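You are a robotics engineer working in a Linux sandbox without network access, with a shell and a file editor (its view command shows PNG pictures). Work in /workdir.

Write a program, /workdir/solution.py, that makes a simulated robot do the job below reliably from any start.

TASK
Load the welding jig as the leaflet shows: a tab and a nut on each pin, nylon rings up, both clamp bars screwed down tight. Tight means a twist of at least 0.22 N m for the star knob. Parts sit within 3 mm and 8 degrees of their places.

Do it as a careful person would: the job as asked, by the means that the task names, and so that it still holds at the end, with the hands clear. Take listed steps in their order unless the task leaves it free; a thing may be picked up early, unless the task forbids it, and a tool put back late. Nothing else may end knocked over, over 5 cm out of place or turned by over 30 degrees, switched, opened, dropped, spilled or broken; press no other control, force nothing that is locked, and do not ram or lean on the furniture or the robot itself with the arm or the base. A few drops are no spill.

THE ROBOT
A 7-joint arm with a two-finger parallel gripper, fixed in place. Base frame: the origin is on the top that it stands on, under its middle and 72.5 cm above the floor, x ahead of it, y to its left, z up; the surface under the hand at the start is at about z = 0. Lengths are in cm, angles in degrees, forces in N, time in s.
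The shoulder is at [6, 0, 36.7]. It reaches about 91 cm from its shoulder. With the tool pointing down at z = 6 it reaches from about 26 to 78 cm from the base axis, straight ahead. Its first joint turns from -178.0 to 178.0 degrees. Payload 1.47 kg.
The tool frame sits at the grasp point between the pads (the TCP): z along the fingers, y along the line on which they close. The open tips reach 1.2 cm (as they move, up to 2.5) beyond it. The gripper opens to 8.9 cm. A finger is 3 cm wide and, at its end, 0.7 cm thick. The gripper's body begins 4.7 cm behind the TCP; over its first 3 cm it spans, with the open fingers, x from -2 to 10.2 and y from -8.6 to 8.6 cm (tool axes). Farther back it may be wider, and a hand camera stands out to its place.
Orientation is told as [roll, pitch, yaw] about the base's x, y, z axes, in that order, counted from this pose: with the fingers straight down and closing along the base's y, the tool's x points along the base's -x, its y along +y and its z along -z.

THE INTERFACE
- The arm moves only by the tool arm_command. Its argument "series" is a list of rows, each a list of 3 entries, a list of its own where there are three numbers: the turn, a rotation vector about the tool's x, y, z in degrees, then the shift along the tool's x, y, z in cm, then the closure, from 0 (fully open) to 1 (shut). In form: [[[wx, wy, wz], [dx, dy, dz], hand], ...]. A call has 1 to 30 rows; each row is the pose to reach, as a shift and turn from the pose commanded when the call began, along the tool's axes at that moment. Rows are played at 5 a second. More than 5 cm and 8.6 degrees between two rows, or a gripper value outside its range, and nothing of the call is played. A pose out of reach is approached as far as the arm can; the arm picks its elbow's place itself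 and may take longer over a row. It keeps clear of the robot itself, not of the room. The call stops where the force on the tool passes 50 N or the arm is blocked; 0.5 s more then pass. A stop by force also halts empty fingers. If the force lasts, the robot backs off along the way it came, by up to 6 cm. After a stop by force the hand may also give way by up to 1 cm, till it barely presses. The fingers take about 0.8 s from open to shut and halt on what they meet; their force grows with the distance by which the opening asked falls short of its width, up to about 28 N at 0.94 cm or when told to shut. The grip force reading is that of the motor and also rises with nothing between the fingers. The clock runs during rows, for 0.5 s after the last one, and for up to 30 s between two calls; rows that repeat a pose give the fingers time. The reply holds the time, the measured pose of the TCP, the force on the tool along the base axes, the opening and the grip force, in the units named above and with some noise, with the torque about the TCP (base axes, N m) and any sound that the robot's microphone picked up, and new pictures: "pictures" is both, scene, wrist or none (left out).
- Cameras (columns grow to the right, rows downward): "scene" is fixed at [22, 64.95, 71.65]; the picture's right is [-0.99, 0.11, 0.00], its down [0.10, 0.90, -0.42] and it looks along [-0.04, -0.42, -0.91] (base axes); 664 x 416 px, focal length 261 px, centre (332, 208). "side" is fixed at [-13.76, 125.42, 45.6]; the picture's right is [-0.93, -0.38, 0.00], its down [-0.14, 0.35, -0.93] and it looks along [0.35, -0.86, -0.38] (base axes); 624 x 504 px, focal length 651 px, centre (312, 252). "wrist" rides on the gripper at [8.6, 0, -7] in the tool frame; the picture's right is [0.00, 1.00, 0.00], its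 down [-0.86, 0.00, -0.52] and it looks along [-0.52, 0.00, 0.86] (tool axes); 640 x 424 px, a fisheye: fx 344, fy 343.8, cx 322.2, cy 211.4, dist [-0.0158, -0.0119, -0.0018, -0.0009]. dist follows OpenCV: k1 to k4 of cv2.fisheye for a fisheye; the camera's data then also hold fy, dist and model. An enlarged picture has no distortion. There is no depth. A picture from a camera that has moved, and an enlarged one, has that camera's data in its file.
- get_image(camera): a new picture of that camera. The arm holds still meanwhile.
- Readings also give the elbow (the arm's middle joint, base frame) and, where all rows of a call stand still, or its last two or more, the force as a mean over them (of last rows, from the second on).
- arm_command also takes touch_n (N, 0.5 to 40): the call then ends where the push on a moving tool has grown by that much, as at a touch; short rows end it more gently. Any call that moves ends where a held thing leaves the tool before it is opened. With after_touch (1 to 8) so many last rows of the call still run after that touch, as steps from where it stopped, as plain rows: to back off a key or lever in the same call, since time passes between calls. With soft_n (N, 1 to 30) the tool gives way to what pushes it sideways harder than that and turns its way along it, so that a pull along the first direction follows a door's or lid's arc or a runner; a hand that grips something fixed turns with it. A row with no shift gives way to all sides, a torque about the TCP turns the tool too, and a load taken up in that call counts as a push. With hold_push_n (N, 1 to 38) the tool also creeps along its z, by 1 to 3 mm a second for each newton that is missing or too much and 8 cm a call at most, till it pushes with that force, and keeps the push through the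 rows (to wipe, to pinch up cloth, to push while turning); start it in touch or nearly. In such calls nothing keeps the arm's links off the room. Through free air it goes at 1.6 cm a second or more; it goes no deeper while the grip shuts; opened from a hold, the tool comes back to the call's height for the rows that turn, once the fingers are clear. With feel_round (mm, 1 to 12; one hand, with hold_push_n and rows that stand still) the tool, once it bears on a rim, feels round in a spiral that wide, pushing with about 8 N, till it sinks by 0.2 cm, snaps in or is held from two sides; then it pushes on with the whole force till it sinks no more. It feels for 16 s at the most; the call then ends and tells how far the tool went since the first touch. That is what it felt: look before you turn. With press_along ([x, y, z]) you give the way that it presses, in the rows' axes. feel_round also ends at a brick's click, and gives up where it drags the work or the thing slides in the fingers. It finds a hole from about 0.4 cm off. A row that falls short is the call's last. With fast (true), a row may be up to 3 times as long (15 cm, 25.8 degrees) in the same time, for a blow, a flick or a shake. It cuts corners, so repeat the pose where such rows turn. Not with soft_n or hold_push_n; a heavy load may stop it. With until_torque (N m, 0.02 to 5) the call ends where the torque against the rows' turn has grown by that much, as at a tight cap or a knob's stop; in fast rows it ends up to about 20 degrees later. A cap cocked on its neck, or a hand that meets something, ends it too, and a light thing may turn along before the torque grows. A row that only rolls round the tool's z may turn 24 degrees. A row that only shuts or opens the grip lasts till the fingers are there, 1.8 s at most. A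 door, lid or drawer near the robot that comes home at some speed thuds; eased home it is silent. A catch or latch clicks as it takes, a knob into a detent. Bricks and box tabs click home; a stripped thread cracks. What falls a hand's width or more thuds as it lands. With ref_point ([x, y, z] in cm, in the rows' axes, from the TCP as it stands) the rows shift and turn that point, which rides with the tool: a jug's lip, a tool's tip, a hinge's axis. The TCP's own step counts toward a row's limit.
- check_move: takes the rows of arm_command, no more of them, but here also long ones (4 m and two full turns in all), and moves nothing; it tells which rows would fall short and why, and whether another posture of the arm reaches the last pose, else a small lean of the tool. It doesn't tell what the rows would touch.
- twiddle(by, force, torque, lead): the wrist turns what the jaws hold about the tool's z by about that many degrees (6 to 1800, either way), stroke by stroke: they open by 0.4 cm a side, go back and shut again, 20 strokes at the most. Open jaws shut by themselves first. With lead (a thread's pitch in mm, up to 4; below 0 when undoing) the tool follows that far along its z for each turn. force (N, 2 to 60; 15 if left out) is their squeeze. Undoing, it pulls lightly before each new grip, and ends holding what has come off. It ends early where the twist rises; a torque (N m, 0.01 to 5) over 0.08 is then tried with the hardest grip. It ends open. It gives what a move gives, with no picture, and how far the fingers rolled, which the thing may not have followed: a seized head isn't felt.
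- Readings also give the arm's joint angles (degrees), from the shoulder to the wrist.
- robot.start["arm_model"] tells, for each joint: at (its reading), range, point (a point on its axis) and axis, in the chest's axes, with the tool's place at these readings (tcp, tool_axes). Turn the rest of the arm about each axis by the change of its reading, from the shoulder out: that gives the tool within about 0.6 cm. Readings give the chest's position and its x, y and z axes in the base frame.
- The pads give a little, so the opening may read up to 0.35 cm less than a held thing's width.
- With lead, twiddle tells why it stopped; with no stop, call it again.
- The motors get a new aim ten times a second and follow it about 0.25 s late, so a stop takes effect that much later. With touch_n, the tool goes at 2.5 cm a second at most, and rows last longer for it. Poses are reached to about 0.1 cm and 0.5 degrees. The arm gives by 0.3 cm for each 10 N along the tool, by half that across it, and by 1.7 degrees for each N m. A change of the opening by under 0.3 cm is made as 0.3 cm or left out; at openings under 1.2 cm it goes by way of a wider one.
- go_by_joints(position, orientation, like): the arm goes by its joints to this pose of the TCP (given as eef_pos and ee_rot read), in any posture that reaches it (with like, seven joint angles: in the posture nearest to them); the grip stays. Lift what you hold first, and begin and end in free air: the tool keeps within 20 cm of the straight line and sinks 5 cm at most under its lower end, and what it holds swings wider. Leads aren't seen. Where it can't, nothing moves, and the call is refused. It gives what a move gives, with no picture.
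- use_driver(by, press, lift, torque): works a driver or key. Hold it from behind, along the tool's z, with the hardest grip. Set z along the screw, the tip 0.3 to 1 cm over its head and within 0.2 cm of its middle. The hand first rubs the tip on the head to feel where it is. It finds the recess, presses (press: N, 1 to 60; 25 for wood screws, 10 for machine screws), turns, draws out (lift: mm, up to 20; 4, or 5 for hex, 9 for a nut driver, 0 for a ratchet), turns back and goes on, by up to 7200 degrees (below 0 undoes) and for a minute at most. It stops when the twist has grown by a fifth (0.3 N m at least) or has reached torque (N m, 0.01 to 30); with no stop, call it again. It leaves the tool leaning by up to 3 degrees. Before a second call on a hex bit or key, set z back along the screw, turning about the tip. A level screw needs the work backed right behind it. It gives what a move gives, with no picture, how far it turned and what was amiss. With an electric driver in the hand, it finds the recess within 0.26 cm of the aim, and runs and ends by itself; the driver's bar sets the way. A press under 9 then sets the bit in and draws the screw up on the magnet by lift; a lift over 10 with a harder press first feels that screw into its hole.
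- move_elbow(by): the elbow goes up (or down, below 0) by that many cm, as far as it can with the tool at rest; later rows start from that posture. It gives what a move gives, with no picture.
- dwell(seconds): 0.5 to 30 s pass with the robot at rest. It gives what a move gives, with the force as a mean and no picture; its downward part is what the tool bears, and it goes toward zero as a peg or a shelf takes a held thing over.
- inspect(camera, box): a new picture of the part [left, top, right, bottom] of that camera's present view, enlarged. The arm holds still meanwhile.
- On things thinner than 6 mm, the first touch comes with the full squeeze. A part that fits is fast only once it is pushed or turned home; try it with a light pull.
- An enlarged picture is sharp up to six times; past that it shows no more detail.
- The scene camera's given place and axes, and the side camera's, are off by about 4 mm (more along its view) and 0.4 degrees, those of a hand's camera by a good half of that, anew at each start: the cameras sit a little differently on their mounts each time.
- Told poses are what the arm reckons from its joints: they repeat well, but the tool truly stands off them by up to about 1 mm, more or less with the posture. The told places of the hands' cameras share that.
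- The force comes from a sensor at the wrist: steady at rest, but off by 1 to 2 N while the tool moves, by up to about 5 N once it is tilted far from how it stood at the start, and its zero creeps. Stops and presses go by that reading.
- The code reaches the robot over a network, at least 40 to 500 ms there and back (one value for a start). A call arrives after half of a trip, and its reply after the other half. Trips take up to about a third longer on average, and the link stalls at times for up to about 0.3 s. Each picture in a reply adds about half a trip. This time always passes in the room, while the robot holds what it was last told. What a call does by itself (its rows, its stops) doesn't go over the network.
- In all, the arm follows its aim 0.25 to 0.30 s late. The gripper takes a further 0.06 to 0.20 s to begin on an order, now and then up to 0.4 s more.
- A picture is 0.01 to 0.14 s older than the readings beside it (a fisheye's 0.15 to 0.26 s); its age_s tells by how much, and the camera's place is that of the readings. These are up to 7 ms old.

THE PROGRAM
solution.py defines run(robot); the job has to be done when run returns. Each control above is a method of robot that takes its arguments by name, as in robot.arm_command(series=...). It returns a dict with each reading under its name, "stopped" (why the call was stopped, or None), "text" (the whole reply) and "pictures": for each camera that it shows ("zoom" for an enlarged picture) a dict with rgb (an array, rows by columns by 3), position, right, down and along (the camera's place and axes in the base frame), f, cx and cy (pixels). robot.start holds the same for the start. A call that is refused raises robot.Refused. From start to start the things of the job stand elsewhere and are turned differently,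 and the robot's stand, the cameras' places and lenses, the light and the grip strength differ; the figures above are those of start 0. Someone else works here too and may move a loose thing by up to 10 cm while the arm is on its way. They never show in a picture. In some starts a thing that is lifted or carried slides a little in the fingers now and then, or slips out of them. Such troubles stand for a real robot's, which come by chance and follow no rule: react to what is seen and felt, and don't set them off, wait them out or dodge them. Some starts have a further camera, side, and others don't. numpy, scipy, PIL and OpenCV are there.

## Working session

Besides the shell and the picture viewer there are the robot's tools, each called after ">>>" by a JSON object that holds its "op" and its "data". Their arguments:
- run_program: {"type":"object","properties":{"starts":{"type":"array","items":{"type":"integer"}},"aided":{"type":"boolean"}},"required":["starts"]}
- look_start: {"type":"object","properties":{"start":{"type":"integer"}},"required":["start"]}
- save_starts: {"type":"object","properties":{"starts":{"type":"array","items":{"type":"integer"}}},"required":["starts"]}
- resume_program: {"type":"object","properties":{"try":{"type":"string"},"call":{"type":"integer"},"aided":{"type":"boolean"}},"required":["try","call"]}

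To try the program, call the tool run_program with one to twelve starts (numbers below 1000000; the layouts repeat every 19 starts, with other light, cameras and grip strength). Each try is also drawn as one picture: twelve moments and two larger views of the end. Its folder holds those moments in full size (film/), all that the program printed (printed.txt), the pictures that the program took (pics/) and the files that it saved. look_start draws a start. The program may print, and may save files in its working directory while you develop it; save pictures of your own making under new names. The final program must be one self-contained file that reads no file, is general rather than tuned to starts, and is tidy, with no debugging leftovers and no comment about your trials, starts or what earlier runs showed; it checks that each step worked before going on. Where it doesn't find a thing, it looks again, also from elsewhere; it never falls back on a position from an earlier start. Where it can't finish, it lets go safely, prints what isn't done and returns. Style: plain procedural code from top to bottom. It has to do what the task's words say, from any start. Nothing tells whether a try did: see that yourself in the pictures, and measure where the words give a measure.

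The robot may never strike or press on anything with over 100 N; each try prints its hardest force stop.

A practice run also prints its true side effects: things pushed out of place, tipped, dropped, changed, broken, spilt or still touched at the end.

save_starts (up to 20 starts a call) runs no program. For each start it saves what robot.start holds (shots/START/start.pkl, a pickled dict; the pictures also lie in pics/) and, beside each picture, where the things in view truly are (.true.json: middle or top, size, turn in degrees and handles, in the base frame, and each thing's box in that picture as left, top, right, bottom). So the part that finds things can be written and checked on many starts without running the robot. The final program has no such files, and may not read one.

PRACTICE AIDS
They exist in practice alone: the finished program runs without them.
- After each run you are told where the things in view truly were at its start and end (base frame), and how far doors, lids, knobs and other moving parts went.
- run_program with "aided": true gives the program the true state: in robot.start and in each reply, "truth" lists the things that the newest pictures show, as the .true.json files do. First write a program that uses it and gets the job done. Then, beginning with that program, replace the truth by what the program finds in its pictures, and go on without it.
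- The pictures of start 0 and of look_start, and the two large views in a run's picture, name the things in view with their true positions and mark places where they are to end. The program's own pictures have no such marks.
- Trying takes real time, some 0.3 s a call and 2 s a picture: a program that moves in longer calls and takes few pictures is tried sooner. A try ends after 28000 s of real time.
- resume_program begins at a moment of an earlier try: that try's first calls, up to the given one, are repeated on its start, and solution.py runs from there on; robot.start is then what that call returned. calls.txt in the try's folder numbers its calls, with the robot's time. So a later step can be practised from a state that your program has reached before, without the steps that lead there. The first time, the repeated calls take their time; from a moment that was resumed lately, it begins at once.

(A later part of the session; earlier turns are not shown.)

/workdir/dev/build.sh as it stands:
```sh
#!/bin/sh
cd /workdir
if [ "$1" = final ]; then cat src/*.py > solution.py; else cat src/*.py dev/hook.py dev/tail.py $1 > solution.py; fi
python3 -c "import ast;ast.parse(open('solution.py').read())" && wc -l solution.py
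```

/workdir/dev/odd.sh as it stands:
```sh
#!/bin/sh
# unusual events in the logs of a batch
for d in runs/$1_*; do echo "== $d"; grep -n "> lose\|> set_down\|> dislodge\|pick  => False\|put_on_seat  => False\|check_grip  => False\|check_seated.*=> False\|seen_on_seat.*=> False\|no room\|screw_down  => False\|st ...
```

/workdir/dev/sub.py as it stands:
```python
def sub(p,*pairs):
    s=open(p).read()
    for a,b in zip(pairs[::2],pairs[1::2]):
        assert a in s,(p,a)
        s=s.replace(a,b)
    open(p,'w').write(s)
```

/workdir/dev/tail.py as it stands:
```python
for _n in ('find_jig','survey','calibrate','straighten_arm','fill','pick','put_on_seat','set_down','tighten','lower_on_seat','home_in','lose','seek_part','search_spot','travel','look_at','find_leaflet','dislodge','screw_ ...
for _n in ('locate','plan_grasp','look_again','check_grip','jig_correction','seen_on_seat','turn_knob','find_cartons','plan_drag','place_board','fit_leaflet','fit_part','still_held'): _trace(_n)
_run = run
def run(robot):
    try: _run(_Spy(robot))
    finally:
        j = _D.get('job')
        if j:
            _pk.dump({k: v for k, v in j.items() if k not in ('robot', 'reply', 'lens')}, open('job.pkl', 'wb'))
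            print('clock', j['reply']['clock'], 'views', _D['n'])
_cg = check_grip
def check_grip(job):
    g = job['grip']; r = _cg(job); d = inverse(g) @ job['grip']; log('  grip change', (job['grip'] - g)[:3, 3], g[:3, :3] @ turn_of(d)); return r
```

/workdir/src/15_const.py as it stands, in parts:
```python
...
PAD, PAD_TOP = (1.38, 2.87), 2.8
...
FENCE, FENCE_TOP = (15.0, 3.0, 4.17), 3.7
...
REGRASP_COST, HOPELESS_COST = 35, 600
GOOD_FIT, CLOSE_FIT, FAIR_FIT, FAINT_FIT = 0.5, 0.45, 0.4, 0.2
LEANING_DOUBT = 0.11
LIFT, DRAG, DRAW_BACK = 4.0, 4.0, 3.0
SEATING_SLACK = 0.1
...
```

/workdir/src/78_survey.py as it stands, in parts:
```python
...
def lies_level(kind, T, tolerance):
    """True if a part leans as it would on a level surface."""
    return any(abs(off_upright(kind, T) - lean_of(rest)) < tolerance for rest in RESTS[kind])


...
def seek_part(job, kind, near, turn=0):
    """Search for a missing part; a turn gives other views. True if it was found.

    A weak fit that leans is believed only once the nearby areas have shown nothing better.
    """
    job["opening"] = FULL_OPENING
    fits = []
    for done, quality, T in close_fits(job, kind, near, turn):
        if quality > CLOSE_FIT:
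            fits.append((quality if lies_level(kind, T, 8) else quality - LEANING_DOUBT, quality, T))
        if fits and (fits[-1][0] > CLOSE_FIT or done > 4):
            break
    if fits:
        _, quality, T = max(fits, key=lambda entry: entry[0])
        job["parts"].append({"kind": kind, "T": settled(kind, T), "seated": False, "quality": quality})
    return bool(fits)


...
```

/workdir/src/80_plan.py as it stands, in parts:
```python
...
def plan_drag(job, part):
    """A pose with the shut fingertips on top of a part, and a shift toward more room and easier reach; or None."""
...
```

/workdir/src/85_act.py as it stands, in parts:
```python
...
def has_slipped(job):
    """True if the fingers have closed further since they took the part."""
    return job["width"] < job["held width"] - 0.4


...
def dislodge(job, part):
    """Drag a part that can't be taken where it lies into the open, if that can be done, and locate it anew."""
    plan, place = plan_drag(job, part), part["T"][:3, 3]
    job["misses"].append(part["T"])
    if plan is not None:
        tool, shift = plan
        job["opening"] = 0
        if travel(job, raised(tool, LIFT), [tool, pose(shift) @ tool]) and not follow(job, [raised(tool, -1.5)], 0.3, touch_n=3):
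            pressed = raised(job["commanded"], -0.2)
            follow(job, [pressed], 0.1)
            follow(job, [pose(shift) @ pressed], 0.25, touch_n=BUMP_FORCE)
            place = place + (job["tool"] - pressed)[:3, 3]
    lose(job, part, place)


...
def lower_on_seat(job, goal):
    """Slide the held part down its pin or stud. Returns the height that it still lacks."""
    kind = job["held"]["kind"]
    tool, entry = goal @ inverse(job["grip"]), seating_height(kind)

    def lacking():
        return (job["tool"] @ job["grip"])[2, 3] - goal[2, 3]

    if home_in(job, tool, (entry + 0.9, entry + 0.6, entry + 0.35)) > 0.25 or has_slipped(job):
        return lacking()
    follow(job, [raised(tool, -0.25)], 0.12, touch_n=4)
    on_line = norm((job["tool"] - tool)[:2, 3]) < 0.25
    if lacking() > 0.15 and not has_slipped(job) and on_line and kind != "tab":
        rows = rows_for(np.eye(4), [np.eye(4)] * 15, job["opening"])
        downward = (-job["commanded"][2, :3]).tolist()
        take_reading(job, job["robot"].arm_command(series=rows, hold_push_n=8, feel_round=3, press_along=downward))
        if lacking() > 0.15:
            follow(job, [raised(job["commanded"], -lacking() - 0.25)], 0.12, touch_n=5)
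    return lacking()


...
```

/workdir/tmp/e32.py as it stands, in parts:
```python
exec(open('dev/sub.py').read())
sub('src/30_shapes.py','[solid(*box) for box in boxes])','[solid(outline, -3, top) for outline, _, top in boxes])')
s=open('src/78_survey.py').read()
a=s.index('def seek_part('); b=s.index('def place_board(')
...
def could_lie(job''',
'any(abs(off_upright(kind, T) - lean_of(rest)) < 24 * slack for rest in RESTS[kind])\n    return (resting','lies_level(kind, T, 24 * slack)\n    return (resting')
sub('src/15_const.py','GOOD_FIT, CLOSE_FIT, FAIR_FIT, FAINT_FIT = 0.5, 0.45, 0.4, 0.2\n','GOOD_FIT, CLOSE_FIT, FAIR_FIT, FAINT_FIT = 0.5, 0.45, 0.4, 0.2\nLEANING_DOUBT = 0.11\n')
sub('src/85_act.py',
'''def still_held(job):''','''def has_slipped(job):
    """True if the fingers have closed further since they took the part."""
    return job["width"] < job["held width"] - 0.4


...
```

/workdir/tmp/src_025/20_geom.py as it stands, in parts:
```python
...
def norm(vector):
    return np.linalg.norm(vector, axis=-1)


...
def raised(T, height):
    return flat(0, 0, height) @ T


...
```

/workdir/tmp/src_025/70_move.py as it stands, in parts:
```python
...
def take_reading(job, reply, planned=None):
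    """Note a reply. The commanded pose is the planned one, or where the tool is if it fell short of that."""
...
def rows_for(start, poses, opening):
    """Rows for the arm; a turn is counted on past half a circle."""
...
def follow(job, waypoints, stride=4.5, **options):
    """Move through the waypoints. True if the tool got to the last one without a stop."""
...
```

```bash
cd /workdir && sed -n 250,320p runs/026_start49/log.txt | grep -v "view\|travel\|look_at\|still_held" | sed -E 's/ M \[[^]]*\]//' | cut -c1-170; grep -h -A3 "fingers rolled" runs/026_start53/log.txt | sed -E 's/ M \[[^]]*\]//' | cut -c1-170 | tail -20
```

```text
    - check_grip  => True 
      grip change [-0.14 -0.04  0.21] [0.36 0.17 0.18]
    - jig_correction [34.43 -19.56 3.10 | az -89.9 lean 0.0] => [0.05 0.00 0.06 | az 0.0 lean 0.0] 
    > lower_on_seat [34.48 -19.50 3.16 | az 90.1 lean 0.0]
      > home_in [34.40 -19.10 5.47 | az 90.1 lean 20.3] (3.10, 2.80, 2.55)
        . t219 [34.43 -19.12 8.58 | az 90.3 lean 20.3] w4.02 F [0.5, 0.2, -1.1] J [29, 20, -59, 159, -43, 0, -73]  g28
        . t220 [34.45 -19.13 8.27 | az 89.8 lean 20.3] w4.02 F [0.3, -0.1, -1.2] J [28, 21, -58, 158, -42, 0, -73]  g28
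        . t222 [34.36 -19.09 8.01 | az 90.0 lean 20.6] w4.02 F [0.2, -0.1, -1.3] J [28, 21, -57, 158, -42, 0, -73]  g28
      < home_in  => 0.04 
      . t225 [34.43 -19.15 6.90 | az 90.4 lean 20.1] w4.02 F [0.5, -0.5, -1.3] J [25, 25, -53, 157, -41, -3, -73] stopped in row 12: the force on the tool changed by as m
    < lower_on_seat  => 1.43 
    . t227 [34.39 -19.07 8.96 | az 90.4 lean 20.1] w4.02 F [0.3, 0.1, -1.3] J [30, 18, -59, 158, -43, 2, -74]  g28
      . t228 [34.33 -19.14 8.91 | az 89.7 lean 20.3] w4.02 F [0.3, -0.1, -1.3] J [30, 19, -60, 159, -43, 1, -73]  g28
    - check_grip  => True 
      grip change [ 0.   -0.01 -0.01] [0.07 0.04 0.02]
    - jig_correction [34.43 -19.56 3.10 | az -89.9 lean 0.0] => [0.03 -0.02 0.05 | az 0.0 lean 0.0] 
    > lower_on_seat [34.46 -19.52 3.15 | az 90.1 lean 0.0]
      > home_in [34.38 -19.12 5.46 | az 90.1 lean 20.3] (3.10, 2.80, 2.55)
        . t232 [34.35 -19.07 8.55 | az 89.7 lean 20.3] w4.02 F [0.3, 0.2, -1.1] J [29, 20, -59, 159, -43, 0, -72]  g28
        . t233 [34.38 -19.14 8.25 | az 90.3 lean 20.3] w4.02 F [0.4, 0.2, -1.3] J [28, 21, -58, 158, -43, 0, -73]  g28
        . t234 [34.35 -19.11 8.03 | az 90.2 lean 20.3] w4.02 F [0.3, 0.0, -1.1] J [28, 22, -57, 158, -43, -1, -72]  g28
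      < home_in  => 0.03 
      . t239 [34.39 -19.16 5.97 | az 90.2 lean 20.3] w4.02 F [0.1, 0.0, 0.3] J [24, 28, -53, 157, -42, -6, -71] stopped in row 20: the force on the tool changed by as muc
    < lower_on_seat  => 0.51 
    . t241 [34.36 -19.10 8.96 | az 89.9 lean 20.8] w4.02 F [0.5, -0.1, -1.4] J [31, 19, -61, 159, -44, 2, -72]  g28
      . t243 [34.35 -19.12 8.90 | az 89.9 lean 20.8] w4.02 F [0.5, -0.1, -1.2] J [31, 19, -61, 159, -44, 1, -72]  g28
    - check_grip  => True 
      grip change [-0.    0.01 -0.01] [-0.   -0.03  0.02]
    - jig_correction [34.43 -19.56 3.10 | az -89.9 lean 0.0] => [0.04 0.00 0.05 | az 0.0 lean 0.0] 
    > lower_on_seat [34.47 -19.50 3.15 | az 90.1 lean 0.0]
      > home_in [34.38 -19.11 5.44 | az 90.1 lean 20.3] (3.10, 2.80, 2.55)
        . t246 [34.43 -19.06 8.52 | az 90.0 lean 20.1] w4.02 F [0.3, 0.1, -1.2] J [28, 19, -58, 158, -43, 1, -73]  g28
        . t247 [34.34 -19.14 8.30 | az 90.3 lean 20.3] w4.02 F [0.5, -0.1, -1.2] J [29, 21, -58, 158, -44, 0, -72]  g28
        . t248 [34.38 -19.07 7.98 | az 89.8 lean 20.3] w4.02 F [0.3, 0.0, -1.1] J [28, 22, -57, 158, -43, -1, -72]  g28
      < home_in  => 0.04 
      . t254 [34.39 -19.23 5.84 | az 90.2 lean 20.6] w4.02 F [0.3, -0.7, 0.0] J [24, 29, -53, 157, -42, -7, -70] stopped in row 21: the force on the tool changed by as mu
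    < lower_on_seat  => 0.40 
    . t255 [34.47 -19.14 8.92 | az 90.3 lean 20.3] w4.02 F [0.2, 0.0, -1.3] J [29, 18, -59, 158, -44, 2, -72]  g28
      . t257 [34.36 -19.10 8.89 | az 90.3 lean 20.3] w4.02 F [0.5, 0.1, -1.2] J [29, 19, -59, 158, -44, 2, -72]  g28
    - check_grip  => True 
      grip change [-0.01 -0.   -0.01] [-0.08 -0.06 -0.09]
    - jig_correction [34.43 -19.56 3.10 | az -89.9 lean 0.0] => [0.03 -0.01 0.07 | az 0.0 lean 0.0] 
    > lower_on_seat [34.46 -19.52 3.17 | az 90.1 lean 0.0]
      > home_in [34.37 -19.12 5.45 | az 90.0 lean 20.2] (3.10, 2.80, 2.55)
        . t260 [34.39 -19.11 8.54 | az 89.8 lean 20.3] w4.02 F [0.2, 0.0, -1.1] J [28, 20, -58, 158, -44, 1, -72]  g28
        . t262 [34.37 -19.10 8.27 | az 90.2 lean 19.8] w4.02 F [0.3, 0.0, -1.1] J [27, 20, -57, 158, -44, 0, -73]  g28
        . t263 [34.35 -19.14 7.99 | az 90.3 lean 20.3] w4.02 F [0.3, 0.2, -1.2] J [27, 21, -57, 158, -44, 0, -72]  g27
      < home_in  => 0.03 
      . t268 [34.44 -19.13 5.96 | az 89.8 lean 20.3] w4.02 F [0.0, -0.1, 0.2] J [23, 28, -52, 157, -42, -5, -70] stopped in row 20: the force on the tool changed by as mu
    < lower_on_seat  => 0.51 
    . t270 [34.32 -19.12 8.98 | az 89.8 lean 20.3] w4.02 F [0.3, -0.2, -1.1] J [29, 18, -59, 158, -45, 2, -72]  g28
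  < put_on_seat  => False (2.2s)
  > set_down [34.43 -19.56 3.10 | az -89.9 lean 0.0]
--
    . t702 [26.55 30.49 8.48 | az -34.6 lean 0.6] w5.21 F [-0.2, 0.2, -0.4] J [58, 13, -2, 150, 3, 15, 87]  g0 KEY fingers rolled: 720.0 KEY strokes: 5
    . t703 [26.55 30.49 8.48 | az -34.6 lean 0.6] w5.21 F [-0.1, 0.1, -0.5] J [58, 13, -2, 150, 3, 15, 87]  g0
    . t708 [26.60 30.46 8.62 | az 122.7 lean 0.4] w5.21 F [-0.1, 0.1, -0.5] J [23, 16, 27, 148, -22, 18, -50]  g0
    . t709 [26.64 30.48 8.76 | az 146.1 lean 0.1] w5.21 F [-0.3, 0.0, -0.4] J [19, 16, 31, 148, -27, 19, -70]  g0
--
    . t752 [26.53 30.52 8.47 | az -34.4 lean 0.4] w5.21 F [-0.6, 0.3, -0.5] J [58, 13, -1, 150, 2, 15, 88]  g0 KEY fingers rolled: 720.0 KEY strokes: 5
    . t753 [26.53 30.52 8.47 | az -34.4 lean 0.4] w5.21 F [-0.6, 0.3, -0.5] J [58, 13, -1, 150, 2, 15, 88]  g0
    . t758 [26.56 30.52 8.66 | az 123.1 lean 0.1] w5.21 F [-0.6, 0.0, -0.3] J [24, 15, 27, 149, -23, 18, -49]  g0
    . t760 [26.66 30.44 8.73 | az 146.2 lean 0.1] w5.21 F [-0.7, 0.3, -0.5] J [19, 16, 31, 148, -27, 19, -70]  g0
--
    . t802 [26.57 30.53 8.54 | az -34.1 lean 0.8] w5.21 F [-0.9, 0.1, -0.3] J [56, 14, 0, 149, 1, 17, 89]  g0 KEY fingers rolled: 720.0 KEY strokes: 5
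    . t803 [26.57 30.53 8.54 | az -34.1 lean 0.8] w5.21 F [-0.9, 0.1, -0.3] J [56, 14, 0, 149, 1, 17, 89]  g0
    . t808 [26.60 30.48 8.68 | az 123.2 lean 0.5] w5.21 F [-0.8, 0.3, -0.5] J [24, 15, 27, 148, -24, 18, -49]  g0
    . t809 [26.61 30.47 8.68 | az 146.1 lean 0.0] w5.21 F [-0.9, 0.3, -0.3] J [18, 16, 32, 148, -28, 19, -69]  g0
--
    . t822 [26.59 30.44 8.67 | az 120.4 lean 0.1] w5.25 F [-1.0, 0.2, -0.3] J [23, 15, 27, 149, -23, 18, -47] the twist at the wrist rose to the torque asked for g0 KEY f
    . t824 [26.59 30.44 8.67 | az 120.4 lean 0.1] w5.25 F [-0.9, 0.4, -0.2] J [23, 15, 27, 149, -23, 18, -47]  g0
    . t825 [26.58 30.48 8.70 | az 145.9 lean 0.1] w5.25 F [-0.9, 0.4, -0.2] J [18, 16, 32, 148, -28, 19, -69]  g0
    - turn_knob [26.60 30.49 8.73 | az 146.0 lean 0.0] => the twist at the wrist rose to the torque asked for 
```

```bash
cd /workdir && cat > tmp/e33.py <<'EOF'
exec(open('dev/sub.py').read())
sub('src/85_act.py',
'''    on_line = norm((job["tool"] - tool)[:2, 3]) < 0.25
    if lacking() > 0.15 and not has_slipped(job) and on_line and kind != "tab":
        rows = rows_for(np.eye(4), [np.eye(4)] * 15, job["opening"])
        downward = (-job["commanded"][2, :3]).tolist()
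        take_reading(job, job["robot"].arm_command(series=rows, hold_push_n=8, feel_round=3, press_along=downward))
        if lacking() > 0.15:
            follow(job, [raised(job["commanded"], -lacking() - 0.25)], 0.12, touch_n=5)
    return lacking()
''','''    on_fence = kind == "tab" and lacking() > FENCE_TOP - PAD_TOP - 0.2
    if lacking() < 0.15 or has_slipped(job) or on_fence or norm((job["tool"] - tool)[:2, 3]) > 0.25:
        return lacking()
    if kind != "tab":
        rows = rows_for(np.eye(4), [np.eye(4)] * 15, job["opening"])
        downward = (-job["commanded"][2, :3]).tolist()
        take_reading(job, job["robot"].arm_command(series=rows, hold_push_n=8, feel_round=3, press_along=downward))
    if lacking() > 0.15:
        follow(job, [raised(job["commanded"], -lacking() - 0.25)], 0.12, touch_n=9 if kind == "tab" else 5)
    return lacking()
''')
EOF
python3 tmp/e33.py && dev/build.sh && sed -n 344,354p runs/026_start48/log.txt | cut -c1-330
```

```text
1862 solution.py
    . t253 [35.15 10.74 2.85 | az -0.9 lean 10.0] w3.17 F [-0.5, 0.8, 0.2] M [-0.1, -0.07, 0.0] J [20, 26, 9, 162, 29, -19, 1]  g0
    . t255 [35.14 10.73 2.85 | az -0.9 lean 10.0] w1.65 F [-0.6, 1.0, 0.3] M [-0.14, -0.09, -0.01] J [21, 26, 9, 162, 29, -19, 1]  g28
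    . t257 [35.08 10.76 6.92 | az -0.8 lean 10.1] w1.65 F [-0.7, 0.3, 0.7] M [-0.04, -0.1, 0.0] J [34, 13, -1, 164, 37, -8, -3]  g28
    - still_held  => True 
  < pick  => True 
  > put_on_seat [24.40 18.39 4.00 | az -90.2 lean 0.0]
    > travel [24.43 18.19 9.15 | az 89.7 lean 10.0] ([24.43 18.19 6.25 | az 89.7 lean 10.0])
      . t264 [24.23 18.33 8.83 | az 88.4 lean 10.0] w1.65 F [-0.4, 1.0, -0.3] M [-0.12, -0.07, -0.01] J [2, 14, 49, 153, 137, -10, -176]  g28
    < travel  => False 
    - still_held  => True 
  < put_on_seat  => False 
```

>>> {"op": "run_program", "data": {"starts": [49,52,11,30], "aided": true}}

```text
start 49: the program ran to its end; ended at 1015 s after 396 calls; force stops 0; side effects: none; picture: runs/027_start49/film.png
truly, at the start (base frame, cm): strap tab middle [74.9, -29.2, 2.3], turned -90.0 degrees; nylon insert nut middle [1.1, -26.4, 0.6], turned 94.0 degrees; strap tab middle [74.5, -38.3, 2.3], turned -95.0 degrees; nylon insert nut middle [17.2, -17.0, 0.6], turned -99.0 degrees; strap tab middle [66.9, -28.9, 2.3], turned -93.0 degrees; nylon insert nut middle [37.7, -5.0, 0.6], turned 152.0 degrees; strap tab middle [66.5, -38.1, 2.3], turned -89.0 degrees; nylon insert nut middle [4.6, -24.0, 0.6], turned 179.0 degrees; clamp bar middle [27.7, -28.2, 0.7], turned -12.0 degrees; clamp bar middle [6.4, -34.6, 0.7], turned 105.0 degrees; star knob middle [-9.1, -14.8, 1.4], turned -180.0 degrees; star knob middle [11.6, -17.4, 1.4], turned 49.0 degrees
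truly, at the end (base frame, cm): strap tab middle [34.4, -19.5, 3.1], turned -90.0 degrees; nylon insert nut middle [26.4, -19.5, 4.0], turned 120.0 degrees; strap tab middle [26.5, -19.6, 3.1], turned -90.0 degrees; nylon insert nut middle [43.5, -19.5, 4.0], turned -60.0 degrees; strap tab middle [51.5, -19.6, 3.1], turned -90.0 degrees; nylon insert nut middle [51.5, -19.6, 4.0], turned 120.0 degrees; strap tab middle [43.4, -19.5, 3.1], turned -90.0 degrees; nylon insert nut middle [34.5, -19.6, 4.0], turned -120.0 degrees; clamp bar middle [47.5, -21.5, 4.1], turned 0.0 degrees; clamp bar middle [30.5, -21.5, 4.1], turned 180.0 degrees; star knob middle [30.5, -21.6, 6.1], turned -164.0 degrees; star knob middle [47.5, -21.6, 6.1], turned 54.0 degrees; leaflet middle [38.8, -46.4, 13.3], turned 172.0 degrees
The jig is loaded and both knobs are tight.
clock 1015.2 views 90

start 52: the program ran to its end; ended at 1143 s after 505 calls; force stops 0; side effects: none; picture: runs/027_start52/film.png
truly, at the start (base frame, cm): strap tab middle [5.4, 23.8, 2.3], turned 89.0 degrees; nylon insert nut middle [71.6, 19.0, 0.6], turned -4.0 degrees; strap tab middle [5.9, 33.0, 2.3], turned 84.0 degrees; nylon insert nut middle [29.6, 13.9, 0.6], turned 108.0 degrees; strap tab middle [13.4, 23.4, 2.3], turned 86.0 degrees; nylon insert nut middle [41.5, 35.7, 0.6], turned -39.0 degrees; strap tab middle [13.9, 32.6, 2.3], turned 90.0 degrees; nylon insert nut middle [80.3, 28.1, 0.6], turned -38.0 degrees; clamp bar middle [60.7, 30.9, 0.7], turned 4.0 degrees; clamp bar middle [74.5, 11.9, 0.7], turned -148.0 degrees; star knob middle [47.8, 35.9, 1.4], turned -19.0 degrees; star knob middle [54.2, 36.2, 1.4], turned 49.0 degrees
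truly, at the end (base frame, cm): strap tab middle [31.5, 24.5, 3.1], turned 89.0 degrees; nylon insert nut middle [40.5, 24.5, 4.0], turned -1.0 degrees; strap tab middle [40.5, 24.5, 3.1], turned 90.0 degrees; nylon insert nut middle [23.5, 24.5, 4.0], turned 120.0 degrees; strap tab middle [48.5, 24.5, 3.1], turned 90.0 degrees; nylon insert nut middle [31.5, 24.5, 4.0], turned -1.0 degrees; strap tab middle [23.5, 24.5, 3.1], turned 90.0 degrees; nylon insert nut middle [48.5, 24.5, 4.0], turned 0.0 degrees; clamp bar middle [27.4, 26.5, 4.1], turned 0.0 degrees; clamp bar middle [44.5, 26.5, 4.1], turned -180.0 degrees; star knob middle [27.5, 26.6, 6.1], turned -27.0 degrees; star knob middle [44.5, 26.6, 6.1], turned 14.0 degrees; leaflet middle [36.4, 54.8, 13.3], turned -9.0 degrees; parts board middle [10.4, 28.3, 1.0], turned -4.0 degrees
The jig is loaded and both knobs are tight.
clock 1143.1 views 118

start 11: the program ran to its end; ended at 908 s after 391 calls; force stops 0; side effects: none; picture: runs/027_start11/film.png
truly, at the start (base frame, cm): strap tab middle [74.9, -29.2, 2.3], turned -90.0 degrees; nylon insert nut middle [1.1, -26.4, 0.6], turned 94.0 degrees; strap tab middle [74.5, -38.3, 2.3], turned -95.0 degrees; nylon insert nut middle [17.2, -17.0, 0.6], turned -99.0 degrees; strap tab middle [66.9, -28.9, 2.3], turned -93.0 degrees; nylon insert nut middle [37.7, -5.0, 0.6], turned 152.0 degrees; strap tab middle [66.5, -38.1, 2.3], turned -89.0 degrees; nylon insert nut middle [4.6, -24.0, 0.6], turned 179.0 degrees; clamp bar middle [27.7, -28.2, 0.7], turned -12.0 degrees; clamp bar middle [6.4, -34.6, 0.7], turned 105.0 degrees; star knob middle [-9.1, -14.8, 1.4], turned -180.0 degrees; star knob middle [11.6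, -17.4, 1.4], turned 49.0 degrees; leaflet middle [38.8, -46.4, 13.3], turned 172.0 degrees
truly, at the end (base frame, cm): strap tab middle [34.5, -19.5, 3.1], turned -90.0 degrees; nylon insert nut middle [26.5, -19.5, 4.0], turned 119.0 degrees; strap tab middle [26.5, -19.5, 3.1], turned -90.0 degrees; nylon insert nut middle [43.5, -19.6, 4.0], turned -59.0 degrees; strap tab middle [51.5, -19.6, 3.1], turned -90.0 degrees; nylon insert nut middle [51.6, -19.5, 4.0], turned 120.0 degrees; strap tab middle [43.5, -19.5, 3.1], turned -90.0 degrees; nylon insert nut middle [34.5, -19.5, 4.0], turned -119.0 degrees; clamp bar middle [47.6, -21.6, 4.1], turned 0.0 degrees; clamp bar middle [30.5, -21.6, 4.1], turned 180.0 degrees; star knob middle [30.5, -21.6, 6.1], turned -148.0 degrees; star knob middle [47.5, -21.6, 6.1], turned 52.0 degrees; leaflet middle [38.8, -46.4, 13.3], turned 172.0 degrees
The jig is loaded and both knobs are tight.
clock 907.9 views 88

start 30: the program ran to its end; ended at 939 s after 400 calls; force stops 0; side effects: none; picture: runs/027_start30/film.png
truly, at the start (base frame, cm): strap tab middle [74.9, -29.2, 2.3], turned -90.0 degrees; nylon insert nut middle [1.1, -26.4, 0.6], turned 94.0 degrees; strap tab middle [74.5, -38.3, 2.3], turned -95.0 degrees; nylon insert nut middle [17.2, -17.0, 0.6], turned -99.0 degrees; strap tab middle [66.9, -28.9, 2.3], turned -93.0 degrees; nylon insert nut middle [37.7, -5.0, 0.6], turned 152.0 degrees; strap tab middle [66.5, -38.1, 2.3], turned -89.0 degrees; nylon insert nut middle [4.6, -24.0, 0.6], turned 179.0 degrees; clamp bar middle [27.7, -28.2, 0.7], turned -12.0 degrees; clamp bar middle [6.4, -34.6, 0.7], turned 105.0 degrees; star knob middle [-9.1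, -14.8, 1.4], turned -180.0 degrees; star knob middle [11.6, -17.4, 1.4], turned 49.0 degrees; leaflet middle [38.8, -46.4, 13.3], turned 172.0 degrees; carton of torch cups middle [-3.0, -53.5, 4.5], turned 176.0 degrees
truly, at the end (base frame, cm): strap tab middle [34.5, -19.5, 3.1], turned -90.0 degrees; nylon insert nut middle [26.5, -19.5, 4.0], turned 120.0 degrees; strap tab middle [26.5, -19.5, 3.1], turned -90.0 degrees; nylon insert nut middle [43.5, -19.5, 4.0], turned -60.0 degrees; strap tab middle [51.5, -19.6, 3.1], turned -89.0 degrees; nylon insert nut middle [51.5, -19.6, 4.0], turned 117.0 degrees; strap tab middle [43.5, -19.5, 3.1], turned -90.0 degrees; nylon insert nut middle [34.5, -19.5, 4.0], turned -119.0 degrees; clamp bar middle [30.5, -21.6, 4.1], turned 0.0 degrees; clamp bar middle [47.5, -21.5, 4.1], turned -180.0 degrees; star knob middle [30.5, -21.6, 6.1], turned -147.0 degrees; star knob middle [47.5, -21.6, 6.1], turned 49.0 degrees; leaflet middle [38.8, -46.4, 13.3], turned 172.0 degrees
The jig is loaded and both knobs are tight.
clock 938.6 views 89
```

```bash
cd /workdir && cat > tmp/e34.py <<'EOF'
exec(open('dev/sub.py').read())
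sub('src/15_const.py','GOOD_FIT, CLOSE_FIT, FAIR_FIT, FAINT_FIT = 0.5, 0.45, 0.4, 0.2\nLEANING_DOUBT = 0.11\n','SURE_FIT, GOOD_FIT, CLOSE_FIT, FAIR_FIT, FAINT_FIT = 0.56, 0.5, 0.45, 0.4, 0.2\n')
sub('src/78_survey.py','fits.append((quality if lies_level(kind, T, 8) else quality - LEANING_DOUBT, quality, T))','fits.append((quality > SURE_FIT or lies_level(kind, T, 8), quality, T))',
'(fits[-1][0] > CLOSE_FIT or done > 4)','(fits[-1][0] or done > 4)','max(fits, key=lambda entry: entry[0])\n        job["parts"]','max(fits, key=lambda entry: entry[:2])\n        job["parts"]')
sub('src/85_act.py','''    """Drag a part that can't be taken where it lies into the open, if that can be done, and locate it anew."""
    plan, place = plan_drag(job, part), part["T"][:3, 3]
''','''    """Drag a part that can't be taken where it lies into the open, if it is surely there, and locate it anew."""
    plan = plan_drag(job, part) if part.get("quality", 1) > SURE_FIT else None
    place = part["T"][:3, 3]
''')
EOF
python3 tmp/e34.py && dev/build.sh; N=20 W=70 dev/odd.sh 027; for d in runs/027_*; do grep -h "lower_on_seat  =>" $d/log.txt | awk '{printf "%s ",$NF}'; echo; done; grep -n -B1 -A1 "stopped in row" runs/027_start49/log.txt runs/027_start11/log.txt runs/027_start30/log.txt runs/027_start52/log.txt | grep -A1 -B1 "stopped in row" | awk '/stopped in row/{c++; a[c]=$0; next} {if(c>1) for(i=1;i<=c;i++) print a[i]; if(c>1) print $0; c=0}' | sed -E 's/ M \[[^]]*\]//; s/runs.//; s/.log.txt//' | cut -c1-170 | head -30
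```

```text
1862 solution.py
== runs/027_start11
280 > set_down [26.35 -19.51 3.10 lean 0.0];
== runs/027_start30
281 > set_down [26.38 -19.52 3.10 lean 0.0];535 < pick  => False ;
== runs/027_start49
292 > set_down [26.43 -19.57 3.10 lean 0.0];
== runs/027_start52
132 < pick  => False ;206 > lose <tab [5.93 23.85 2.30 lean 0.0]> [ 7.75 25.68  9.03];268 < seek_part  => True (12.5s);271 < put_on_seat  => False (12.6s);347 > lose <tab [6.79 33.05 2.30 lean 0.0]> [40.23 24.66  6.69];394 < seek_part  => True (21.6s);397 < put_on_seat  => False (21.7s);414 < pick  => False (7.1s);424 > lose <tab [37.08 23.96 2.48 lean 16.8]> [37.08 23.96  2.48];471 < seek_part  => True (14.0s);473 < pick  => False (18.0s);476 < pick  => False (2.1s);479 < pick  => False (2.1s);482 < pick  => False (2.2s);483 > dislodge <tab [36.09 24.19 1.90 lean 0.0]>;491 > lose <tab [36.09 24.19 1.90 lean 0.0]> [35.52 20.46  2.12];538 < seek_part  => True (4.4s);
-0.01 -0.02 -0.04 0.04 -0.07 0.01 -0.00 -0.14 0.08 0.08 0.05 0.05 
0.00 0.04 -0.01 0.01 -0.17 0.01 -0.02 -0.01 0.06 0.11 -0.02 0.09 
-0.06 0.06 0.06 0.05 -0.06 -0.10 -0.10 -0.26 -0.01 0.06 0.02 0.08 
0.02 -0.02 -0.01 -0.03 -0.09 -0.23 -0.25 0.14 0.17 -0.01 0.05 0.06 
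027_start49:516:      . t461 [26.49 -19.65 7.53 | az -59.8 lean 0.3] w1.64 F [-0.2, 0.8, -0.7] J [31, 20, -60, 160, 63, 20, -29] stopped in row 8: the force on the tool c
027_start49:517:      . t471 [26.37 -19.54 6.08 | az -60.2 lean 1.5] w1.64 F [0.2, 0.3, 0.0] J [23, 22, -50, 158, 75, 17, -39] stopped in row 15: it sank and bears again,
027_start49-518-    < lower_on_seat  => -0.26 
027_start49:734:      . t814 [31.04 -21.84 9.67 | az -30.2 lean 19.2] w3.55 F [-0.5, -0.5, -0.1] J [-50, 15, 10, 140, -8, 43, -2] stopped in row 7: the force on the tool 
027_start49:735:      . t822 [31.06 -21.94 9.53 | az -27.8 lean 19.7] w3.55 F [-0.2, 0.8, 0.9] J [-50, 16, 10, 139, -9, 44, -4] stopped in row 15: it sank and bears again
027_start49-736-    < lower_on_seat  => 0.08 
027_start11:504:      . t392 [26.51 -19.54 6.83 | az -59.7 lean 0.7] w1.65 F [-0.4, 0.9, -0.3] J [39, 31, -65, 158, 75, 28, -36] stopped in row 12: the force on the tool 
027_start11:505:      . t399 [26.43 -19.44 6.00 | az -60.3 lean 1.1] w1.65 F [-0.3, 0.0, -0.1] J [36, 32, -60, 157, 79, 27, -38] stopped in row 15: it sank and bears agai
027_start11-506-    < lower_on_seat  => -0.14 
027_start30:251:      . t190 [34.50 -19.16 5.73 | az 90.1 lean 20.5] w4.00 F [-0.8, -0.4, -0.3] J [24, 28, -51, 157, -37, -5, -74] stopped in row 21: the force on the too
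027_start30:252:      . t192 [34.52 -19.20 5.25 | az 90.1 lean 20.6] w4.00 F [-0.8, -1.0, 1.5] J [23, 30, -50, 157, -36, -6, -74] stopped in row 7: the force on the tool 
027_start30-253-    < lower_on_seat  => -0.01 
027_start30:461:      . t378 [34.55 -19.49 6.76 | az 0.2 lean 0.4] w1.64 F [-0.5, -0.2, -0.3] J [33, 32, -56, 147, 66, 29, -81] stopped in row 13: the force on the tool c
027_start30:462:      . t387 [34.46 -19.47 6.06 | az 0.7 lean 0.9] w1.64 F [0.2, 0.3, 0.4] J [30, 32, -52, 147, 69, 27, -85] stopped in row 15: it sank and bears again, o
027_start30-463-    < lower_on_seat  => -0.02 
027_start52:709:      . t555 [31.43 24.58 7.44 | az 59.9 lean 0.5] w1.63 F [-0.7, -0.4, 0.2] J [77, 17, -27, 150, 32, 16, -40] stopped in row 10: the force on the tool ch
027_start52:710:      . t564 [31.29 24.51 6.08 | az 59.4 lean 0.7] w1.63 F [0.3, -0.2, 0.9] J [73, 19, -22, 150, 36, 12, -42] stopped in row 15: it sank and bears again, 
027_start52-711-    < lower_on_seat  => -0.23 
027_start52:755:      . t593 [40.40 24.43 7.58 | az -0.4 lean 0.5] w1.63 F [-0.4, -0.2, 0.4] J [78, 29, -38, 135, 44, 26, 3] stopped in row 9: the force on the tool chang
027_start52:756:      . t602 [40.19 24.42 6.15 | az -0.8 lean 1.6] w1.63 F [-0.2, 0.5, 0.5] J [76, 30, -34, 136, 46, 22, 2] stopped in row 15: it sank and bears again, or
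027_start52-757-    < lower_on_seat  => -0.25 
027_start52:801:      . t633 [48.15 24.55 6.58 | az 60.3 lean 20.5] w1.63 F [0.1, -0.1, 1.3] J [3, 32, 24, 137, 13, -4, -51] stopped in row 17: the force on the tool chan
027_start52:802:      . t644 [48.17 24.69 6.46 | az 60.0 lean 20.3] w1.63 F [0.3, 0.2, 1.0] J [4, 32, 23, 136, 12, -4, -49] stopped in row 15: it sank and bears again, or
027_start52-803-    < lower_on_seat  => 0.14 
```

```bash
cd /workdir && cp -r src tmp/src_027 && (echo "SEED=5; RATE={'tab':0.3,'nut':0.25,'bar':0.4,'knob':0.4}"; cat dev/inject.py) > tmp/x.py && dev/build.sh tmp/x.py
```

```text
1892 solution.py
```

>>> {"op": "run_program", "data": {"starts": [20,22,23,27,31,33], "aided": true}}

```text
start 20: the program ran to its end; ended at 3974 s after 1284 calls; force stops 0; side effects: none; picture: runs/028_start20/film.png
truly, at the start (base frame, cm): strap tab middle [71.5, 41.2, 2.3], turned -63.0 degrees; nylon insert nut middle [52.9, 5.2, 0.6], turned -45.0 degrees; strap tab middle [75.4, 32.9, 2.3], turned -68.0 degrees; nylon insert nut middle [47.9, -4.4, 0.6], turned 10.0 degrees; strap tab middle [64.3, 37.7, 2.3], turned -66.0 degrees; nylon insert nut middle [50.7, 29.3, 0.6], turned 46.0 degrees; strap tab middle [68.2, 29.4, 2.3], turned -62.0 degrees; nylon insert nut middle [21.0, -24.0, 0.6], turned 40.0 degrees; clamp bar middle [60.9, 5.0, 0.7], turned -116.0 degrees; clamp bar middle [31.5, -4.8, 0.7], turned 16.0 degrees; star knob middle [19.8, -13.0, 1.4], turned 29.0 degrees; star knob middle [38.5, -19.5, 1.4], turned 173.0 degrees; leaflet middle [69.4, -9.1, 13.3], turned -136.0 degrees
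truly, at the end (base frame, cm): strap tab middle [39.6, 5.0, 3.1], turned -50.0 degrees; nylon insert nut middle [51.6, 16.9, 4.0], turned -16.0 degrees; strap tab middle [45.3, 10.6, 3.1], turned -45.0 degrees; nylon insert nut middle [45.3, 10.6, 4.0], turned 44.0 degrees; strap tab middle [51.6, 17.0, 3.1], turned -48.0 degrees; nylon insert nut middle [57.3, 22.6, 4.0], turned -75.0 degrees; strap tab middle [57.3, 22.6, 3.1], turned -45.0 degrees; nylon insert nut middle [39.6, 5.0, 4.0], turned 101.0 degrees; clamp bar middle [56.0, 18.3, 4.1], turned -135.0 degrees; clamp bar middle [17.4, 2.7, 0.7], turned -102.0 degrees; star knob middle [19.8, -13.0, 1.4], turned 29.0 degrees; star knob middle [38.5, -19.5, 1.4], turned 173.0 degrees; parts board middle [69.8, 35.3, 1.0], turned -155.0 degrees
Not done: the bar at 8.5 cm along the jig isn't in place.
clock 3973.6 views 317

start 22: the program ran to its end; ended at 1170 s after 604 calls; force stops 0; side effects: none; picture: runs/028_start22/film.png
truly, at the start (base frame, cm): strap tab middle [65.7, 43.7, 2.3], turned -75.0 degrees; nylon insert nut middle [49.3, 10.5, 0.6], turned 47.0 degrees; strap tab middle [67.8, 34.7, 2.3], turned -80.0 degrees; nylon insert nut middle [39.2, 24.7, 0.6], turned 1.0 degrees; strap tab middle [57.9, 41.8, 2.3], turned -78.0 degrees; nylon insert nut middle [22.4, 4.5, 0.6], turned -21.0 degrees; strap tab middle [60.0, 32.9, 2.3], turned -74.0 degrees; nylon insert nut middle [37.8, -10.2, 0.6], turned -134.0 degrees; clamp bar middle [17.6, -5.4, 0.7], turned -107.0 degrees; clamp bar middle [28.5, -8.7, 0.7], turned -132.0 degrees; star knob middle [24.5, -24.3, 1.4], turned 111.0 degrees; star knob middle [31.6, -15.0, 1.4], turned 75.0 degrees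; leaflet middle [63.7, -4.9, 13.3], turned -135.0 degrees; parts board middle [62.8, 38.3, 1.0], turned -167.0 degrees
truly, at the end (base frame, cm): strap tab middle [38.2, 10.6, 3.1], turned -45.0 degrees; nylon insert nut middle [32.5, 4.9, 4.0], turned 44.0 degrees; strap tab middle [44.5, 17.0, 3.1], turned -45.0 degrees; nylon insert nut middle [50.2, 22.6, 4.0], turned -16.0 degrees; strap tab middle [50.2, 22.6, 3.1], turned -45.0 degrees; nylon insert nut middle [44.6, 17.0, 4.0], turned -15.0 degrees; strap tab middle [32.5, 4.9, 3.1], turned -45.0 degrees; nylon insert nut middle [38.2, 10.6, 4.0], turned -76.0 degrees; clamp bar middle [48.9, 18.3, 4.1], turned -135.0 degrees; clamp bar middle [36.8, 6.4, 4.1], turned -135.0 degrees; star knob middle [36.8, 6.3, 6.9], turned 165.0 degrees; star knob middle [48.8, 18.4, 6.9], turned 165.0 degrees; leaflet middle [63.7, -4.9, 13.3], turned -135.0 degrees
The jig is loaded and both knobs are tight.
clock 1169.7 views 145

start 23: the program ran to its end; ended at 1295 s after 626 calls; force stops 1, the hardest at 62 N; side effects: none; picture: runs/028_start23/film.png
truly, at the start (base frame, cm): strap tab middle [71.5, -24.8, 2.3], turned -102.0 degrees; nylon insert nut middle [14.4, -36.4, 0.6], turned 51.0 degrees; strap tab middle [69.4, -33.8, 2.3], turned -107.0 degrees; nylon insert nut middle [3.4, -15.6, 0.6], turned 129.0 degrees; strap tab middle [63.7, -22.9, 2.3], turned -105.0 degrees; nylon insert nut middle [22.5, -16.9, 0.6], turned -117.0 degrees; strap tab middle [61.6, -31.9, 2.3], turned -101.0 degrees; nylon insert nut middle [27.7, -14.0, 0.6], turned 45.0 degrees; clamp bar middle [7.1, -31.4, 0.7], turned -11.0 degrees; clamp bar middle [0.8, -38.2, 0.7], turned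 -17.0 degrees; star knob middle [-1.9, -23.3, 1.4], turned -164.0 degrees; star knob middle [-13.4, -33.1, 1.4], turned -112.0 degrees
truly, at the end (base frame, cm): strap tab middle [21.5, -24.5, 3.1], turned -90.0 degrees; nylon insert nut middle [46.5, -24.5, 4.0], turned 119.0 degrees; strap tab middle [29.5, -24.5, 3.1], turned -90.0 degrees; nylon insert nut middle [38.5, -24.5, 4.0], turned 60.0 degrees; strap tab middle [38.5, -24.5, 3.1], turned -90.0 degrees; nylon insert nut middle [29.5, -24.5, 4.0], turned -120.0 degrees; strap tab middle [46.5, -24.5, 3.1], turned -90.0 degrees; nylon insert nut middle [21.5, -24.5, 4.0], turned 61.0 degrees; clamp bar middle [42.6, -26.6, 4.1], turned 0.0 degrees; clamp bar middle [25.5, -26.6, 4.1], turned 0.0 degrees; star knob middle [42.5, -26.6, 6.9], turned -139.0 degrees; star knob middle [25.5, -26.6, 6.9], turned -40.0 degrees; leaflet middle [31.9, -52.4, 13.3], turned -171.0 degrees
The jig is loaded and both knobs are tight.
clock 1295.2 views 134

start 27: the program ran to its end; ended at 1432 s after 669 calls; force stops 0; side effects: none; picture: runs/028_start27/film.png
truly, at the start (base frame, cm): strap tab middle [18.8, 17.8, 2.3], turned 33.0 degrees; nylon insert nut middle [41.5, -21.4, 0.6], turned -166.0 degrees; strap tab middle [26.7, 22.4, 2.3], turned 28.0 degrees; nylon insert nut middle [13.9, -59.0, 0.6], turned -98.0 degrees; strap tab middle [22.9, 10.9, 2.3], turned 30.0 degrees; nylon insert nut middle [13.7, -23.7, 0.6], turned -106.0 degrees; strap tab middle [30.8, 15.5, 2.3], turned 34.0 degrees; nylon insert nut middle [16.8, -18.8, 0.6], turned 48.0 degrees; clamp bar middle [28.0, -49.6, 0.7], turned -173.0 degrees; clamp bar middle [31.3, -42.6, 0.7], turned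 3.0 degrees; star knob middle [15.3, -53.7, 1.4], turned -113.0 degrees; star knob middle [10.3, -37.2, 1.4], turned -146.0 degrees; leaflet middle [55.9, -16.4, 13.3], turned -87.0 degrees; carton of torch cups middle [58.5, -58.0, 4.5], turned -94.0 degrees
truly, at the end (base frame, cm): strap tab middle [24.5, -20.5, 3.1], turned 0.0 degrees; nylon insert nut middle [24.5, -20.6, 4.0], turned -150.0 degrees; strap tab middle [24.5, -28.5, 3.1], turned 0.0 degrees; nylon insert nut middle [24.5, -28.6, 4.0], turned -89.0 degrees; strap tab middle [24.5, -3.5, 3.1], turned -1.0 degrees; nylon insert nut middle [24.5, -11.5, 4.0], turned -30.0 degrees; strap tab middle [24.5, -11.5, 3.1], turned 180.0 degrees; nylon insert nut middle [24.5, -3.5, 4.0], turned 30.0 degrees; clamp bar middle [26.5, -24.6, 4.1], turned -90.0 degrees; clamp bar middle [26.5, -7.6, 4.1], turned 90.0 degrees; star knob middle [26.5, -24.5, 6.9], turned -86.0 degrees; star knob middle [26.5, -7.5, 6.9], turned 169.0 degrees; leaflet middle [55.9, -16.4, 13.3], turned -87.0 degrees; parts board middle [24.8, 16.6, 1.0], turned -59.0 degrees
The jig is loaded and both knobs are tight.
clock 1431.4 views 142

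start 31: the program ran to its end; ended at 1396 s after 701 calls; force stops 1, the hardest at 50 N; side effects: none; picture: runs/028_start31/film.png
truly, at the start (base frame, cm): strap tab middle [65.0, 46.2, 2.3], turned -27.0 degrees; nylon insert nut middle [35.2, 20.4, 0.6], turned -33.0 degrees; strap tab middle [73.1, 41.8, 2.3], turned -32.0 degrees; nylon insert nut middle [36.7, -15.4, 0.6], turned 14.0 degrees; strap tab middle [61.2, 39.2, 2.3], turned -30.0 degrees; nylon insert nut middle [40.6, -17.5, 0.6], turned -82.0 degrees; strap tab middle [69.2, 34.8, 2.3], turned -26.0 degrees; nylon insert nut middle [32.4, 6.8, 0.6], turned 123.0 degrees; clamp bar middle [18.8, -5.8, 0.7], turned -82.0 degrees; clamp bar middle [26.9, 1.1, 0.7], turned 136.0 degrees; star knob middle [58.8, 11.8, 1.4], turned 36.0 degrees; star knob middle [35.7, 0.0, 1.4], turned 175.0 degrees; leaflet middle [70.3, 1.7, 13.3], turned -141.0 degrees; carton of torch cups middle [42.8, -32.9, 4.5], turned -139.0 degrees
truly, at the end (base frame, cm): strap tab middle [51.6, 24.1, 3.1], turned -45.0 degrees; nylon insert nut middle [57.2, 29.7, 4.0], turned -16.0 degrees; strap tab middle [45.3, 17.7, 3.1], turned -45.0 degrees; nylon insert nut middle [39.6, 12.0, 4.0], turned 104.0 degrees; strap tab middle [57.2, 29.7, 3.1], turned -45.0 degrees; nylon insert nut middle [45.2, 17.6, 4.0], turned -15.0 degrees; strap tab middle [39.6, 12.0, 3.1], turned -45.0 degrees; nylon insert nut middle [51.6, 24.1, 4.0], turned 164.0 degrees; clamp bar middle [43.9, 13.4, 4.1], turned 45.0 degrees; clamp bar middle [55.9, 25.5, 4.1], turned -135.0 degrees; star knob middle [55.9, 25.4, 6.9], turned 45.0 degrees; star knob middle [43.9, 13.4, 6.9], turned 25.0 degrees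; leaflet middle [70.3, 1.7, 13.3], turned -141.0 degrees; parts board middle [67.1, 40.5, 1.0], turned -119.0 degrees
The jig is loaded and both knobs are tight.
clock 1396.1 views 169

start 33: the program ran to its end; ended at 1427 s after 685 calls; force stops 0; side effects: none; picture: runs/028_start33/film.png
truly, at the start (base frame, cm): strap tab middle [5.4, 23.8, 2.3], turned 89.0 degrees; nylon insert nut middle [71.6, 19.0, 0.6], turned -4.0 degrees; strap tab middle [5.9, 33.0, 2.3], turned 84.0 degrees; nylon insert nut middle [29.6, 13.9, 0.6], turned 108.0 degrees; strap tab middle [13.4, 23.4, 2.3], turned 86.0 degrees; nylon insert nut middle [41.5, 35.7, 0.6], turned -39.0 degrees; strap tab middle [13.9, 32.6, 2.3], turned 90.0 degrees; nylon insert nut middle [80.3, 28.1, 0.6], turned -38.0 degrees; clamp bar middle [60.7, 30.9, 0.7], turned 4.0 degrees; clamp bar middle [74.5, 11.9, 0.7], turned -148.0 degrees; star knob middle [47.8, 35.9, 1.4], turned -19.0 degrees; star knob middle [54.2, 36.2, 1.4], turned 49.0 degrees; parts board middle [9.6, 28.2, 1.0], turned -3.0 degrees; leaflet middle [36.4, 54.8, 13.3], turned -9.0 degrees
truly, at the end (base frame, cm): strap tab middle [40.5, 24.5, 3.1], turned 90.0 degrees; nylon insert nut middle [40.5, 24.5, 4.0], turned 60.0 degrees; strap tab middle [48.5, 24.6, 3.1], turned 90.0 degrees; nylon insert nut middle [23.5, 24.5, 4.0], turned 120.0 degrees; strap tab middle [23.5, 24.5, 3.1], turned 90.0 degrees; nylon insert nut middle [31.5, 24.5, 4.0], turned 0.0 degrees; strap tab middle [31.5, 24.5, 3.1], turned 88.0 degrees; nylon insert nut middle [48.5, 24.5, 4.0], turned 0.0 degrees; clamp bar middle [27.5, 26.5, 4.1], turned 0.0 degrees; clamp bar middle [44.5, 26.5, 4.1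], turned -180.0 degrees; star knob middle [27.5, 26.5, 6.9], turned 0.0 degrees; star knob middle [44.5, 26.5, 6.9], turned -41.0 degrees; leaflet middle [36.3, 54.8, 13.3], turned -9.0 degrees; parts board middle [9.6, 28.2, 1.0], turned -3.0 degrees
The jig is loaded and both knobs are tight.
clock 1427.1 views 167
```

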